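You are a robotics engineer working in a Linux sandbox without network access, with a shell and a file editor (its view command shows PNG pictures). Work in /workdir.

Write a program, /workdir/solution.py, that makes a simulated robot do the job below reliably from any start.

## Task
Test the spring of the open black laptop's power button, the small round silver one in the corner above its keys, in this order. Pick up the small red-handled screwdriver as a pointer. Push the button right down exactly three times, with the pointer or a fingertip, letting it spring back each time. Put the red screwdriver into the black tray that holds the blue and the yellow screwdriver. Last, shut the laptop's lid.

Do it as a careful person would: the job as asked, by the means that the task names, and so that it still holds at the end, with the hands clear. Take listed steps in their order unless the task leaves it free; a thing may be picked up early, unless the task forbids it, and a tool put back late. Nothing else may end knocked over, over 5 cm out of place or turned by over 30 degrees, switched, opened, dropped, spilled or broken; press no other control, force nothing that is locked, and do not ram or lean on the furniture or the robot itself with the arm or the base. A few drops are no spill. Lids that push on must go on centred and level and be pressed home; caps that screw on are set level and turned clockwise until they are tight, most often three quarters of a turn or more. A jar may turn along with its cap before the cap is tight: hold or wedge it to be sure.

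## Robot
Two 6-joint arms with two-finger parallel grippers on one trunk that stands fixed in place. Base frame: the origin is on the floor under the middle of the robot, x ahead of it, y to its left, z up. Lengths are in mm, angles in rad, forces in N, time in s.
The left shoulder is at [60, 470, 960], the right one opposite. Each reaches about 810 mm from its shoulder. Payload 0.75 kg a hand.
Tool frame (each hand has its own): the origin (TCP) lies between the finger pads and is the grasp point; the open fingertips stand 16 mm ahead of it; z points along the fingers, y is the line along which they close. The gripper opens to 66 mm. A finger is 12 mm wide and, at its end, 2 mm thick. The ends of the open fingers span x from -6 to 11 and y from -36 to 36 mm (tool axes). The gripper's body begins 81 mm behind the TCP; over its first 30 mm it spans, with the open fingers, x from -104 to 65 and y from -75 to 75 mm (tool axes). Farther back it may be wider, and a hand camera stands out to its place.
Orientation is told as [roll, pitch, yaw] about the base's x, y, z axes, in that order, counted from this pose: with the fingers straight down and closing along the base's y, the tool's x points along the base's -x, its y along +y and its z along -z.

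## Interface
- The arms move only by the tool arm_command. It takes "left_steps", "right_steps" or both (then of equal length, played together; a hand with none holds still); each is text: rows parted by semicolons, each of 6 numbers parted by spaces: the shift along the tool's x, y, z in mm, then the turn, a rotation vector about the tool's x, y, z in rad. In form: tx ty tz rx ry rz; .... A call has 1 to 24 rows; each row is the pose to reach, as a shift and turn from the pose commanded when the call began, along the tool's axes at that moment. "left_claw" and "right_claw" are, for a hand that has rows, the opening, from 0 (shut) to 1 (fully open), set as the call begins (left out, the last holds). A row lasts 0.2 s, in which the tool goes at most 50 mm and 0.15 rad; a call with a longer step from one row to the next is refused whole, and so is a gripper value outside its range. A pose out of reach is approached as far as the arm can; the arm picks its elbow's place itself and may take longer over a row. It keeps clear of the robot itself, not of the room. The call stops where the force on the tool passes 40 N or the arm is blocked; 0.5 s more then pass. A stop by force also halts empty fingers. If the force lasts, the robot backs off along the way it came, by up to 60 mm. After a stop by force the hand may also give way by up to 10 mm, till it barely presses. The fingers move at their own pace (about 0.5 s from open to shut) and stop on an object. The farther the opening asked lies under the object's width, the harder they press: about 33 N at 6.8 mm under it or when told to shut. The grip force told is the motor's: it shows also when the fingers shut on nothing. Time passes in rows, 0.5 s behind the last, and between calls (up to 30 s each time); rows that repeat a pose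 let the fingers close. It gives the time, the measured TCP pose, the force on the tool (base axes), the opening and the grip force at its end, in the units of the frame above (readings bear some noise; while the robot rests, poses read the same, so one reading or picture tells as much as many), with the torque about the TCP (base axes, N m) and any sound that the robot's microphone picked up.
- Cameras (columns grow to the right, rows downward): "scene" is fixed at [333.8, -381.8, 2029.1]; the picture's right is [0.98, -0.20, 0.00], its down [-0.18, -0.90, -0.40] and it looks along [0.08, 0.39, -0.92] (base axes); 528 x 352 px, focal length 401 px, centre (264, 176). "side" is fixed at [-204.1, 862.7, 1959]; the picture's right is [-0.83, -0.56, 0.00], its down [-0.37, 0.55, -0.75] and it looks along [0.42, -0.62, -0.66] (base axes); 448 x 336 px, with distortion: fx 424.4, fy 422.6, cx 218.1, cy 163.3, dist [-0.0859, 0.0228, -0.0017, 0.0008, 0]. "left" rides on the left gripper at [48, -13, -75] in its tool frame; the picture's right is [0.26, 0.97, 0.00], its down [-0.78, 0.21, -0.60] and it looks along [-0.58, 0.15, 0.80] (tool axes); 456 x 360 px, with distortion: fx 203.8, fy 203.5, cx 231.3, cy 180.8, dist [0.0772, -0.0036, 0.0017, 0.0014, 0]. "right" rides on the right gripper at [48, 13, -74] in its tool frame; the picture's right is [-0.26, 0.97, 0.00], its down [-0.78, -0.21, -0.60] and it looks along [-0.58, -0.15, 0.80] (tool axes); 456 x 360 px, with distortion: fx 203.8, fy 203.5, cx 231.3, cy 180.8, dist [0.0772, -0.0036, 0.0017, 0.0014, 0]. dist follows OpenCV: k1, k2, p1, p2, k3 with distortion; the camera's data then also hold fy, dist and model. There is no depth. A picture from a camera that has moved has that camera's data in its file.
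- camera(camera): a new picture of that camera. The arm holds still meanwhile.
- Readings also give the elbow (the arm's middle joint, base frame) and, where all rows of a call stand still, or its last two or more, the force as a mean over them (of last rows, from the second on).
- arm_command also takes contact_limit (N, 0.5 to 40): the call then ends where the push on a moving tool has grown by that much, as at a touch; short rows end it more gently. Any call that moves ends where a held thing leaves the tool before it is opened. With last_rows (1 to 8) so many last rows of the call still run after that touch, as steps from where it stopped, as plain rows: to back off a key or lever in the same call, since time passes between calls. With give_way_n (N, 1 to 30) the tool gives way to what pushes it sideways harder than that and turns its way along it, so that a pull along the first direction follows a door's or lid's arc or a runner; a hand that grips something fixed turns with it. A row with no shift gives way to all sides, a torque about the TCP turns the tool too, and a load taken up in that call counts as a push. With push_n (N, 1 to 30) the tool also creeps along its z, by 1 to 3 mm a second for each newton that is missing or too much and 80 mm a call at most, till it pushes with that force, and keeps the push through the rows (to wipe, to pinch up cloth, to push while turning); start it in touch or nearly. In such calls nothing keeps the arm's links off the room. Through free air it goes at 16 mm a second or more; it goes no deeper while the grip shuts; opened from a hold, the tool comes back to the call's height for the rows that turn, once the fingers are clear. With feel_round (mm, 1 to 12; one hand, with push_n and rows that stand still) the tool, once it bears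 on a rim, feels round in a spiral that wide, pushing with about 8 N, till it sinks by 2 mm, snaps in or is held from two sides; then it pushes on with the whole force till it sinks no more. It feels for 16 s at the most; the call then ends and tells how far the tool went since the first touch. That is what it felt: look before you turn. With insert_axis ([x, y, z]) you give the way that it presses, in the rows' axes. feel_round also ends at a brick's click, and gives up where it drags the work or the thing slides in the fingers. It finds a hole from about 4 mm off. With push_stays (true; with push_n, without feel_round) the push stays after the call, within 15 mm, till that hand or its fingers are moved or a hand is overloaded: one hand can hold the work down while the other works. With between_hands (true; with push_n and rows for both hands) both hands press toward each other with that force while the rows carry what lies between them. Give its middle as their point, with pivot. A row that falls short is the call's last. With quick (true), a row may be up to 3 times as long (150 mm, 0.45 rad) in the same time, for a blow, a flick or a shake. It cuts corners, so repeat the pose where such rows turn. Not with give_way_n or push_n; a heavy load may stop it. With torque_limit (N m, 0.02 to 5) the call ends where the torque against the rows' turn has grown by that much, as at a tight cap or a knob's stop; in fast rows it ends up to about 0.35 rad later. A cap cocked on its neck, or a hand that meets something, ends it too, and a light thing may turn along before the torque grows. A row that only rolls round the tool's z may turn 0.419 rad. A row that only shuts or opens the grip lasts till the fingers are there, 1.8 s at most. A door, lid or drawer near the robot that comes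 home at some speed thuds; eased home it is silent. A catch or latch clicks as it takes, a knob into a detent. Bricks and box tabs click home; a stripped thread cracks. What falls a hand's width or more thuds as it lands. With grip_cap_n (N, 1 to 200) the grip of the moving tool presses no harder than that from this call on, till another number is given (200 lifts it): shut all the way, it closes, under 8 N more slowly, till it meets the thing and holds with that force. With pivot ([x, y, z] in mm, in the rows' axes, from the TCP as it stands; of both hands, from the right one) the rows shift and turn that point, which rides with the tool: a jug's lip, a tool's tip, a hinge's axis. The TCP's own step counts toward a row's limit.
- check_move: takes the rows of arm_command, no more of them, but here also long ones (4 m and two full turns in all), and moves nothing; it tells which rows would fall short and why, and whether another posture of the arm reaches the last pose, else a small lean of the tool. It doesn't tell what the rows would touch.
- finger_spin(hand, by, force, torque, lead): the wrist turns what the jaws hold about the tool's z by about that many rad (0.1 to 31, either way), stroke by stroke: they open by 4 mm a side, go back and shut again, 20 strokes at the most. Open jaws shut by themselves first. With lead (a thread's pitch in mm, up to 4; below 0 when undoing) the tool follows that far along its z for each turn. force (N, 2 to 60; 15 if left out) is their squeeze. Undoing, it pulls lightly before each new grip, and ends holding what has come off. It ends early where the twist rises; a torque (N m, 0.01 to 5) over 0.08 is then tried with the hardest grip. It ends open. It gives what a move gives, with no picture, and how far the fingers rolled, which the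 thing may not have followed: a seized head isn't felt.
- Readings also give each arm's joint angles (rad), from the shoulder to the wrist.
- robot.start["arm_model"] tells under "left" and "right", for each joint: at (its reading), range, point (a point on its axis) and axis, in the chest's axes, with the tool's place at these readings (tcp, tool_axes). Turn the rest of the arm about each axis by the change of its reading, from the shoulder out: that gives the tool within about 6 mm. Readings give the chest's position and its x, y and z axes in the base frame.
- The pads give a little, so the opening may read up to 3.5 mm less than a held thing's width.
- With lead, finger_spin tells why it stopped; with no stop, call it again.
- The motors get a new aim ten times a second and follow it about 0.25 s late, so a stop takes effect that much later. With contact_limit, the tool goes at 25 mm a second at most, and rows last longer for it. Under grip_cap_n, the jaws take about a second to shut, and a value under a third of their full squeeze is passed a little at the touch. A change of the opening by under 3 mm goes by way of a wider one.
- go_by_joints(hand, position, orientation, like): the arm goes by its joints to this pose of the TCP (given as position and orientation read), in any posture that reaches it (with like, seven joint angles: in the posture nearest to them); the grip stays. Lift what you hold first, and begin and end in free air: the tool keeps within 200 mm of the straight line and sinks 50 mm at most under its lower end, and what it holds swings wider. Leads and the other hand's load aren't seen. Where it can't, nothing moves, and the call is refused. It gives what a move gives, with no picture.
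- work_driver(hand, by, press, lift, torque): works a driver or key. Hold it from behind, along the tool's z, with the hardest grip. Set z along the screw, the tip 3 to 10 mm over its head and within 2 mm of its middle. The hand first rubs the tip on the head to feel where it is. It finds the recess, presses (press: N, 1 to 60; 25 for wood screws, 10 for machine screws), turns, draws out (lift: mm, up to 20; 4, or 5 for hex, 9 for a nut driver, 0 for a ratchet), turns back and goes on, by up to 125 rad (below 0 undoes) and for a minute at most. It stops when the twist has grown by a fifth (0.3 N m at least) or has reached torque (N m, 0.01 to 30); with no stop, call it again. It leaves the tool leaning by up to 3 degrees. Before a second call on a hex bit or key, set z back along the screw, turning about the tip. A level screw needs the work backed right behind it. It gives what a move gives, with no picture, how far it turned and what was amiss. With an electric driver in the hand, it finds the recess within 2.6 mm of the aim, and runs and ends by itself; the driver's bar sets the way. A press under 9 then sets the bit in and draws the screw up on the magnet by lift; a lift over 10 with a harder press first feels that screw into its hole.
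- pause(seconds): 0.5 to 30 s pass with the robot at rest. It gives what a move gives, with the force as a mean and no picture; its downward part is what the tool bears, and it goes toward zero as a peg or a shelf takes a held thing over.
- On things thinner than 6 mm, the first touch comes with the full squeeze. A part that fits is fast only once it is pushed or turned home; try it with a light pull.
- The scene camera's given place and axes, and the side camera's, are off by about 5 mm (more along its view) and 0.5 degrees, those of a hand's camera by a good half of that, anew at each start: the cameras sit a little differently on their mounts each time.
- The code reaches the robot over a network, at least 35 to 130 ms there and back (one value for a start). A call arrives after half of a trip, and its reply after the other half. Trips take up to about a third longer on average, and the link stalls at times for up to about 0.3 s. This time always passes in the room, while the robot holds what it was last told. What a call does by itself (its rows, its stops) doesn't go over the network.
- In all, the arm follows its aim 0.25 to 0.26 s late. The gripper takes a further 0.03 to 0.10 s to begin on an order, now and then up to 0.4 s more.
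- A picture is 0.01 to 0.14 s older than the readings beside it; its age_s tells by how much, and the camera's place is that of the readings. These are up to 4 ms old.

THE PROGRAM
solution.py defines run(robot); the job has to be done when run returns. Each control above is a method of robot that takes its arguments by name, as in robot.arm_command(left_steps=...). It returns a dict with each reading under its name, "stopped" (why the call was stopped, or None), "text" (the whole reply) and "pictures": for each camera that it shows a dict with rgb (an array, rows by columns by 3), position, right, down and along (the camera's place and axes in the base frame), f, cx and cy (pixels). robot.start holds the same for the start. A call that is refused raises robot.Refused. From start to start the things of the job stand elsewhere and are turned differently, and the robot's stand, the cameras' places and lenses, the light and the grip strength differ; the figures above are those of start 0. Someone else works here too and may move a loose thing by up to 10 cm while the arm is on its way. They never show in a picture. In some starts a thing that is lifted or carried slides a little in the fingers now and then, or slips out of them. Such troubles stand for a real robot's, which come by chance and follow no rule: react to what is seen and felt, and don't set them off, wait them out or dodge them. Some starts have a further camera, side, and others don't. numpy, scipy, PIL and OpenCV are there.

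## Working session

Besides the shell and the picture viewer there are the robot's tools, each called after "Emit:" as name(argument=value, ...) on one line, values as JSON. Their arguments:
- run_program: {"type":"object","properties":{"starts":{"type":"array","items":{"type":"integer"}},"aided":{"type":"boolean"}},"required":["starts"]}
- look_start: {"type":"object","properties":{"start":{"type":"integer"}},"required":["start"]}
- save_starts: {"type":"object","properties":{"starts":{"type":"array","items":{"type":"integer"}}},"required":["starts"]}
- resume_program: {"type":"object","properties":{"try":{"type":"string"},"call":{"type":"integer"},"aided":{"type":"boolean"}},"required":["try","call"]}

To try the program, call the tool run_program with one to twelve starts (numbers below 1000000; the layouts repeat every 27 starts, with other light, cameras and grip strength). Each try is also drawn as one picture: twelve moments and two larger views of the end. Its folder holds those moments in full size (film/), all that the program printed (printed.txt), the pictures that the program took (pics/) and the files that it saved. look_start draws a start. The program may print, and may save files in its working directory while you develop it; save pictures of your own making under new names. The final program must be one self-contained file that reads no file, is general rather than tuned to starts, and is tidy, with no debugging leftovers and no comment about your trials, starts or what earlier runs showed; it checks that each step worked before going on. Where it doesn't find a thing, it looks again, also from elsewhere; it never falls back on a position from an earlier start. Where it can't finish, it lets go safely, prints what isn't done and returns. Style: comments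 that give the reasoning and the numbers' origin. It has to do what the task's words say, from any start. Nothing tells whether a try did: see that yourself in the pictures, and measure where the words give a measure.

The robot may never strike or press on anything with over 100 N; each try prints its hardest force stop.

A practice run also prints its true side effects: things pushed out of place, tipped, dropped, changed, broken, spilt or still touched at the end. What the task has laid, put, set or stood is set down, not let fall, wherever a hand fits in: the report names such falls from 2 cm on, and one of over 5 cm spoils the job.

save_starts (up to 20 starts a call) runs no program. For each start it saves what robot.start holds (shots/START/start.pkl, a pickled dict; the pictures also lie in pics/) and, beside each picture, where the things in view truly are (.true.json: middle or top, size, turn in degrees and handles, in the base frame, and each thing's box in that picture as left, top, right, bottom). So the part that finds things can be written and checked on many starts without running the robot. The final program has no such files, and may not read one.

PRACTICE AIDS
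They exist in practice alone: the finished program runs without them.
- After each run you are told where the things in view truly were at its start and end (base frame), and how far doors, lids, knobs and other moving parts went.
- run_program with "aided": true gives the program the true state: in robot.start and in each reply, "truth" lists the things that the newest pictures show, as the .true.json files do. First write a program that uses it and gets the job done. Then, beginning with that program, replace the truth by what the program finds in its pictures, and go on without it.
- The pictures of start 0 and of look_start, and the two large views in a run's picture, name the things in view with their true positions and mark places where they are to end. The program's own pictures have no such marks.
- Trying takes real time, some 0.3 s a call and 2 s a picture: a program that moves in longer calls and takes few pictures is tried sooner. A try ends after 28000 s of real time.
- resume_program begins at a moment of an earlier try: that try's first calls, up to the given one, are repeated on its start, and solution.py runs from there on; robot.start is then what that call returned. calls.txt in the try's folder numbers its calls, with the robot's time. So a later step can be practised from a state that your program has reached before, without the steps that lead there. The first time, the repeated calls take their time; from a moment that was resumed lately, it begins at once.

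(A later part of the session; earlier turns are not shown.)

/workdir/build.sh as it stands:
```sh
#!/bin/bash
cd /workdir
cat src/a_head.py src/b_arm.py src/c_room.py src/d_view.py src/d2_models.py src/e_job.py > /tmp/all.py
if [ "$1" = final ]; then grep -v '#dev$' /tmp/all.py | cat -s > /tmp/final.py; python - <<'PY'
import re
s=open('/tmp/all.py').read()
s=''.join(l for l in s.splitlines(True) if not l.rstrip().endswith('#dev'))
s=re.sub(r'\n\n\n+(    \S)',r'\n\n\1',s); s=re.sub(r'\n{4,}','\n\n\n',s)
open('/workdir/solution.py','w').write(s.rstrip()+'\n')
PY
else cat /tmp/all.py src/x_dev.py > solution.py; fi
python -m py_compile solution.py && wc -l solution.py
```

View /workdir/v/z.png

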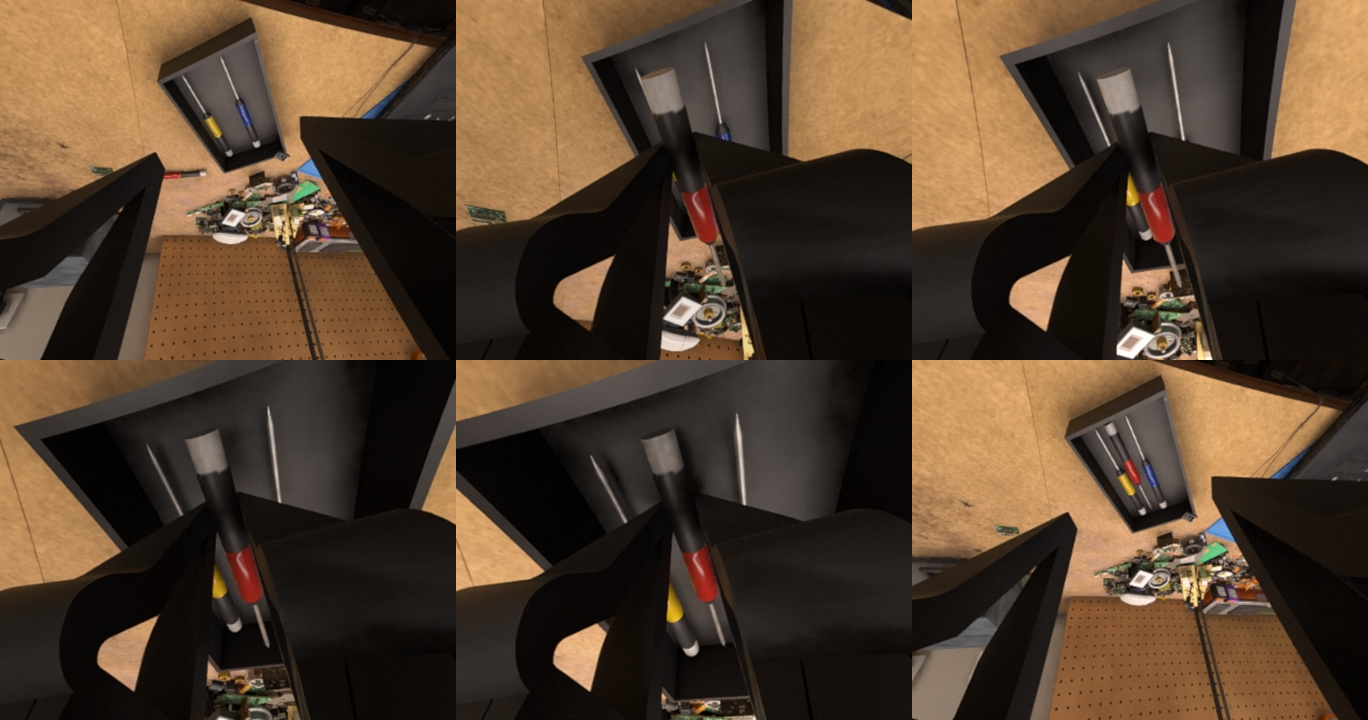

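```bash
cd /workdir && cp -r src /tmp/src_034 && ./build.sh final && awk '{ if (length($0)>100) print FNR": "length($0) }' solution.py | wc -l; awk '{ if (length($0)>108) print FNR": "length($0)": "$0 }' solution.py; python -m pyflakes solution.py 2>&1 | head; python -m pycodestyle --version 2>&1 | head -1; python - <<'P'
import ast,re,collections
s=open('/workdir/solution.py').read()
t=ast.parse(s)
names=collections.Counter(re.findall(r'[A-Za-z_]\w*',re.sub(r'#.*','',s)))
defs=[]
for n in ast.walk(t):
    if isinstance(n,(ast.FunctionDef,ast.ClassDef)): defs.append(n.name)
for n in t.body:
    if isinstance(n,ast.Assign):
        for x in n.targets:
            defs+=[y.id for y in ast.walk(x) if isinstance(y,ast.Name)]
print('defined, used once only:',[d for d in defs if names[d]<2])
for f in ast.walk(t):
    if isinstance(f,ast.FunctionDef):
        used={n.id for n in ast.walk(f) if isinstance(n,ast.Name) and isinstance(n.ctx,ast.Load)}
        st={n.id for n in ast.walk(f) if isinstance(n,ast.Name) and isinstance(n.ctx,ast.Store)}|{a.arg for a in f.args.args}
        u=[x for x in st-used if x not in('_','self')]
        if u: print(f.name,'unused',u)
print([f.name for f in ast.walk(t) if isinstance(f,ast.FunctionDef) and not ast.get_docstring(f)])
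P
```

```text
1533 solution.py
44
369: 112:         points += [(x, y * (gap / 2 + 2 + 25 * share), FINGERTIP - 64 * share) for x in across for y in (-1, 1)]
575: 113:         return (rise / (np.abs(rise) + pair.contrast)).reshape(len(poses), pair.choices, -1).mean(axis=2), hidden
614: 111:             trials = steps + random.uniform(0.4, 1, (size, 1)) * (steps[leaders] - steps + steps[a] - steps[b])
632: 117:     fits = [refine(view, model, rival, (3, 3, 2 * tilt, tilt, tilt, 1.5), (2, 1), pardon=pardon) for rival in rivals]
742: 110:     points, along, outward = box_edges(cues.eye, pose(), *outer, lambda out, faces: out[2] > 0 and faces == 2)
785: 115: KEY_SHIFTS = [ROW_STEP * row + KEY_STEP * column for row in (-1, 0, 1) for column in range(-3, 4) if row or column]
954: 115:         seen, score = refine(self.picture("right"), fingers_model, tool, (5, 4, 6, 0.01, 0.01, 0.01), (8, 4, 2, 1))
1045: 118:         frame, score = refine(view, thing.detail, guess, (spread, spread, 5, 3, 3, 3), (4, 2, 1), pivot, thing.pardon)
1048: 111:             moved = refine(view, thing.detail, guess, (35, 35, 5, 3, 3, 6), (12, 6, 3, 1), pivot, thing.pardon)
1074: 113:                 elif off(goal) > tolerance or goal[2, 3] < arm.tool[2, 3] - 10 or gap and abs(gap - arm.gap) > 2:
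1221: 111:                 cost = 3 * abs(pitch) + abs(roll) + 3 * max(0, 12 - clear) + 10 * angle_between(tool, arm.tool)
1401: 116:             driver, score = refine(view, DRIVER.detail, tray @ in_tray, (8, 12, 2, 0.01, 1, 5), pivot=DRIVER.middle)
python3.13: No module named pyflakes
python3.13: No module named pycodestyle
defined, used once only: []
['pose', 'apply', 'shifted', 'heading', 'flat', 'angle_between', 'wrap', 'unit', 'box_distance', 'laptop_distance', 'held_model', 'on_outline', 'tray_model', 'run', '__init__', 'tool', 'joints', 'gap', 'forward', 'stretch', 'reaches', 'inward', 'check_grip', 'set_gap', 'lever', '__init__', 'call', '__init__', 'hide_fingers', 'hide_driver', 'hide_arm', '__init__', 'score', 'poses', 'merit', 'flanks', 'ring', 'lighter', '__init__', 'park', 'picture', 'pick_up', 'test_button', 'see_tray', 'survey', 'run', 'report', 'stopovers', 'lacking', 'closer', 'outlooks', 'sightings', 'off', 'plan', 'see', 'plan', 'see', 'cap', 'plan']
```

```bash
cd /workdir && python - <<'P'
import glob,re,collections
c=collections.Counter(); odd=[]
for f in sorted(glob.glob('/workdir/runs/0[23]*/notes.txt')):
    if int(f.split('/')[-2][:3])<25: continue
    L=open(f).read().splitlines()
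    for i,l in enumerate(L):
        if '!!' in l:
            what=re.sub(r'^\[\d+\] +!! ','',l)
            what=re.sub(r'[\d.]+','#',what)
            nxt=next((x for x in L[i+1:] if '!!' not in x),'')
            k=(what[:90],re.sub(r'^\[\d+\] +','',nxt).split(' ')[0])
            c[k]+=1
for k,v in c.most_common(): print(v,k)
P
```

```text
234 ("None ['heard: click']", 'stroke')
9 ('stopped in row # (right hand): the held thing left the tool; the commanded pose is now the', 'SETBACK')
4 ("None ['heard: thud']", 'stroke')
2 ('stopped in row # (right hand): the force on the tool passed its limit at # N (the readings', 'shut')
2 ("None ['heard: thud']", 'closed')
1 ('stopped in row # (right hand): the held thing left the tool; the commanded pose is now the', 'sight')
1 ("None ['heard: click, click']", 'stroke')
1 ("None ['heard: click']", 'lifted')
```

```bash
cd /workdir && grep -l "passed its limit" runs/0[23]*/notes.txt | tail; grep -B6 -A3 "passed its limit" $(grep -l "passed its limit" runs/0[23]*/notes.txt | tail -2) | cut -c1-330; ls runs | cut -c1-3 | sort | uniq -c | tail -14
```

```text
runs/028_start212/notes.txt
[41]    locate the red screwdriver 0.63 [ 444.  -441.9  884.6] [ -2.7   1.7 115. ]
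[41]    grip True (35.00 0 0 0 30.00 22.23)
[41]    off 1.51
[43]    stroke 896.70 3.38 0 [-3.0, -0.8, 12.5]
[44]    stroke 896.70 7.37 0 [-4.1, -1.4, 15.2]
[44] down t=163 at [ 429.9 -409.5  896.7] err [0.7 0.7 4.5] ang 0.3 qerr [ 1 -6 -9  3 10  2] bias [-1  7 -6 -2  1 -1] F [-4.1, -1.4, 15.2] gap 30.3
[45]    !! stopped in row 1 (right hand): the force on the tool passed its limit at 40 N (the readings are from after the stop); the commanded pose is now the measured one []
[45] shut t=163 at [ 428.1 -410.6  896.6] err [-1.1 -0.4  4.4] ang 0.9 qerr [-1 -7 -7  3 17 11] bias [-1  7 -6 -2  1 -1] F [-1.4, -0.9, 1.1] gap 23.8
[50] sight the red screwdriver 0.17 0.33 fixed [ 532.1 -213.   886.3] -135.18
[50] look_at [ 425.  -401.1  882.5] 300 75 0
--
[60]    locate the red screwdriver 0.64 [ 440.9 -442.6  884.6] [ -2.3   2.3 113.6]
[60]    grip True (35.00 0 0 0 30.00 22.17)
[60]    off 0.87
[62]    stroke 896.70 3.55 0 [-4.1, -0.1, 10.5]
[63]    stroke 896.70 7.54 0 [-8.6, -1.1, 16.6]
[63] down t=198 at [ 427.4 -410.7  896.7] err [ 0.5 -0.1  4.5] ang 0.4 qerr [-3 -6 -8  7 13 -6] bias [-1 12 -8 -3  1  4] F [-8.6, -1.1, 16.6] gap 30.3
[64]    !! stopped in row 1 (right hand): the force on the tool passed its limit at 40 N (the readings are from after the stop); the commanded pose is now the measured one []
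[64] shut t=199 at [ 427.4 -410.6  896.8] err [0.5 0.  4.6] ang 0.7 qerr [-5 -6 -8  9 13 -1] bias [-1 12 -8 -3  1  4] F [4.8, 0.7, 2.1] gap 21.8
[69] sight the red screwdriver 0.18 0.35 fixed [ 532.7 -209.3  886.3] -137.38
[69] look_at [ 422.9 -401.4  882.5] 300 75 0
      1 019
      6 020
      4 021
      1 022
      4 023
     10 024
     12 025
      6 028
      8 029
      8 030
     12 031
     12 032
     12 033
     12 034
```

```bash
cd /workdir && cat ed.py; for f in src/[a-e]*.py; do awk -v f=$f '!/#dev$/ { if (length($0)>100) print f":"FNR": "$0 }' $f; done
```

```text
def sub(f,a,b):
    f='/workdir/src/'+f+'.py'; s=open(f).read(); assert s.count(a)==1,(f,a,s.count(a)); open(f,'w').write(s.replace(a,b))
src/b_arm.py:152:             parts = int(max(np.linalg.norm(b[:3, 3] - a[:3, 3]) / 40, angle_between(a, b) / 0.11)) + 1
src/b_arm.py:161:             order = {self.side + "_steps": "; ".join(" ".join(f"{v:.5f}" for v in s) for s in steps)}
src/c_room.py:11:         points += [(x, y * (gap / 2 + 2 + 25 * share), FINGERTIP - 64 * share) for x in across for y in (-1, 1)]
src/c_room.py:71:     """Tool axes for fingers that point `dip` below level, cap side down, rolled about themselves."""
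src/d2_models.py:8:     outline = np.array([(19.1, 16.7, -29), (9, 0, FINGERTIP), (-1.2, 0, FINGERTIP), (-15.5, 3.5, -29)])
src/d2_models.py:43:         cues.edge(2, "light", 30, np.vstack([grip[0], shaft[0]]), X_AXIS, np.vstack([grip[2], shaft[2]]), 2)
src/d2_models.py:82:     points, along, outward = box_edges(cues.eye, pose(), *outer, lambda out, faces: out[2] > 0 and faces == 2)
src/d2_models.py:120: ROWS = [[(-20.2, 34.3, 1.2) + ROW_STEP * row + KEY_STEP * column for column in range(2 * (row == 3), 12)]
src/d2_models.py:126: KEY_SHIFTS = [ROW_STEP * row + KEY_STEP * column for row in (-1, 0, 1) for column in range(-3, 4) if row or column]
src/d2_models.py:142:         lighter(1, np.vstack([marks, marks]), np.repeat([axis, -axis], len(marks), axis=0) * KEY_PITCH / 2)
src/d2_models.py:158:     key_edges = [(x - 19 * row, 21.9 - 5.1 * row, 1.2) for row in range(4) for x in (-28, -24, -20, -16)]
src/d2_models.py:172:     cues.edge(0.7, "light", 30, *box_edges(cues.eye, lid_frame(pose(), LID_OPEN), *LID_BOX, on_outline))
src/d2_models.py:190: LOOKOUTS = [(x, y, BENCH_Z) for x, y in ((400, -280), (590, -450), (400, 20), (420, -520), (590, -180))]
src/d_view.py:126:         """How well (-1 to 1) a cue holds, by pose and choice, and the share of it that is hidden."""
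src/d_view.py:130:         return (rise / (np.abs(rise) + pair.contrast)).reshape(len(poses), pair.choices, -1).mean(axis=2), hidden
src/d_view.py:172:             trials = steps + random.uniform(0.4, 1, (size, 1)) * (steps[leaders] - steps + steps[a] - steps[b])
src/d_view.py:179:                            np.repeat(steps, 10, axis=0) + 0.15 * random.normal(size=(10 * size, 6))])
src/d_view.py:190:     fits = [refine(view, model, rival, (3, 3, 2 * tilt, tilt, tilt, 1.5), (2, 1), pardon=pardon) for rival in rivals]
src/d_view.py:218:     return rivalled(view, thing.model, max(fits, key=lambda fit: fit[1], default=(guess, 0)), thing.repeats)
src/e_job.py:54:         return min(headroom, lowest - BENCH_Z + 20, laptop_distance(points, self.laptop, self.lid_angle),
src/e_job.py:106:         seen, score = refine(self.picture("right"), fingers_model, tool, (5, 4, 6, 0.01, 0.01, 0.01), (8, 4, 2, 1))
src/e_job.py:146:         gap, held, way = (None, self.held, HOLDING_SIGHT) if arm.holding else (FULL_GAP, None, OPEN_SIGHT)
src/e_job.py:159:         guess, reach = (pose(WORK_MIDDLE - thing.middle), 550) if earlier is None else (earlier.frame, 150)
src/e_job.py:160:         frame, score = max((search(view, thing, guess, reach) for view in views), key=lambda fit: fit[1])
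src/e_job.py:164:         if earlier is not None and apart < 60 and abs(np.sin(heading(frame) - heading(guess))) < 0.2:
src/e_job.py:203:         frame, score = refine(view, thing.detail, guess, (spread, spread, 5, 3, 3, 3), (4, 2, 1), pivot, thing.pardon)
src/e_job.py:206:             moved = refine(view, thing.detail, guess, (35, 35, 5, 3, 3, 6), (12, 6, 3, 1), pivot, thing.pardon)
src/e_job.py:227:             return np.linalg.norm((apply(goal, ends) - apply(arm.tool, ends)) * (1, 1, 0.4), axis=1).max()
src/e_job.py:235:                 elif off(goal) > tolerance or goal[2, 3] < arm.tool[2, 3] - 10 or gap and abs(gap - arm.gap) > 2:
src/e_job.py:261:         upright = itertools.product([GRIP_STATION], (0, 5, -5, 10), (0, 6, -6, 12, -12), (0, 12, -12))
src/e_job.py:264:         for fit, choices in ((True, upright if present is None or present.fit else ()), (False, slanted)):
src/e_job.py:274:                     cost = (abs(pitch) / (1 if fit else 3) + abs(roll) + askew / 2 + 2 * (WIDE_GAP - gap)
src/e_job.py:287:         """Home in on the screwdriver and shut the fingers on it. Whether the grip is for the job."""
src/e_job.py:339:         """Carry the screwdriver just above the bench to where an upright grip has reach and room."""
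src/e_job.py:353:             choices.append((2 * max(0, short + 30) + 3 * max(0, 50 - room) + 10 * max(0, 10 - on_the_way)
src/e_job.py:390:                 cost = 3 * abs(pitch) + abs(roll) + 3 * max(0, 12 - clear) + 10 * angle_between(tool, arm.tool)
src/e_job.py:420:         for azimuth, dip, roll in itertools.product(range(40, 86, 3), range(25, 41, 3), range(-50, 1, 5)):
src/e_job.py:468:         """Bring the cap over the button and press till the count is full, or it is lost from sight."""
src/e_job.py:493:             """Where the cap bears on the deck: the camera is surer of its bearing than its distance."""
src/e_job.py:539:                 tray, _ = refine(view, TRAY.detail, standing(tray, BENCH_Z), (10, 10, 6, 3, 3, 2), (2, 1))
src/e_job.py:558:         return bool(np.all(np.abs(ends[:, :2]) < TRAY_HALF + 3) and np.all(ends[:, 2] < TRAY_HEIGHT - 4))
src/e_job.py:585:             driver, score = refine(view, DRIVER.detail, tray @ in_tray, (8, 12, 2, 0.01, 1, 5), pivot=DRIVER.middle)
src/e_job.py:691:         self.persist(self.right, self.use_driver, 8, "the red screwdriver does not stay in the tray")
src/e_job.py:709:             (f"{PRESSES} presses of the button ({self.presses} were heard)", self.presses == PRESSES),
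```

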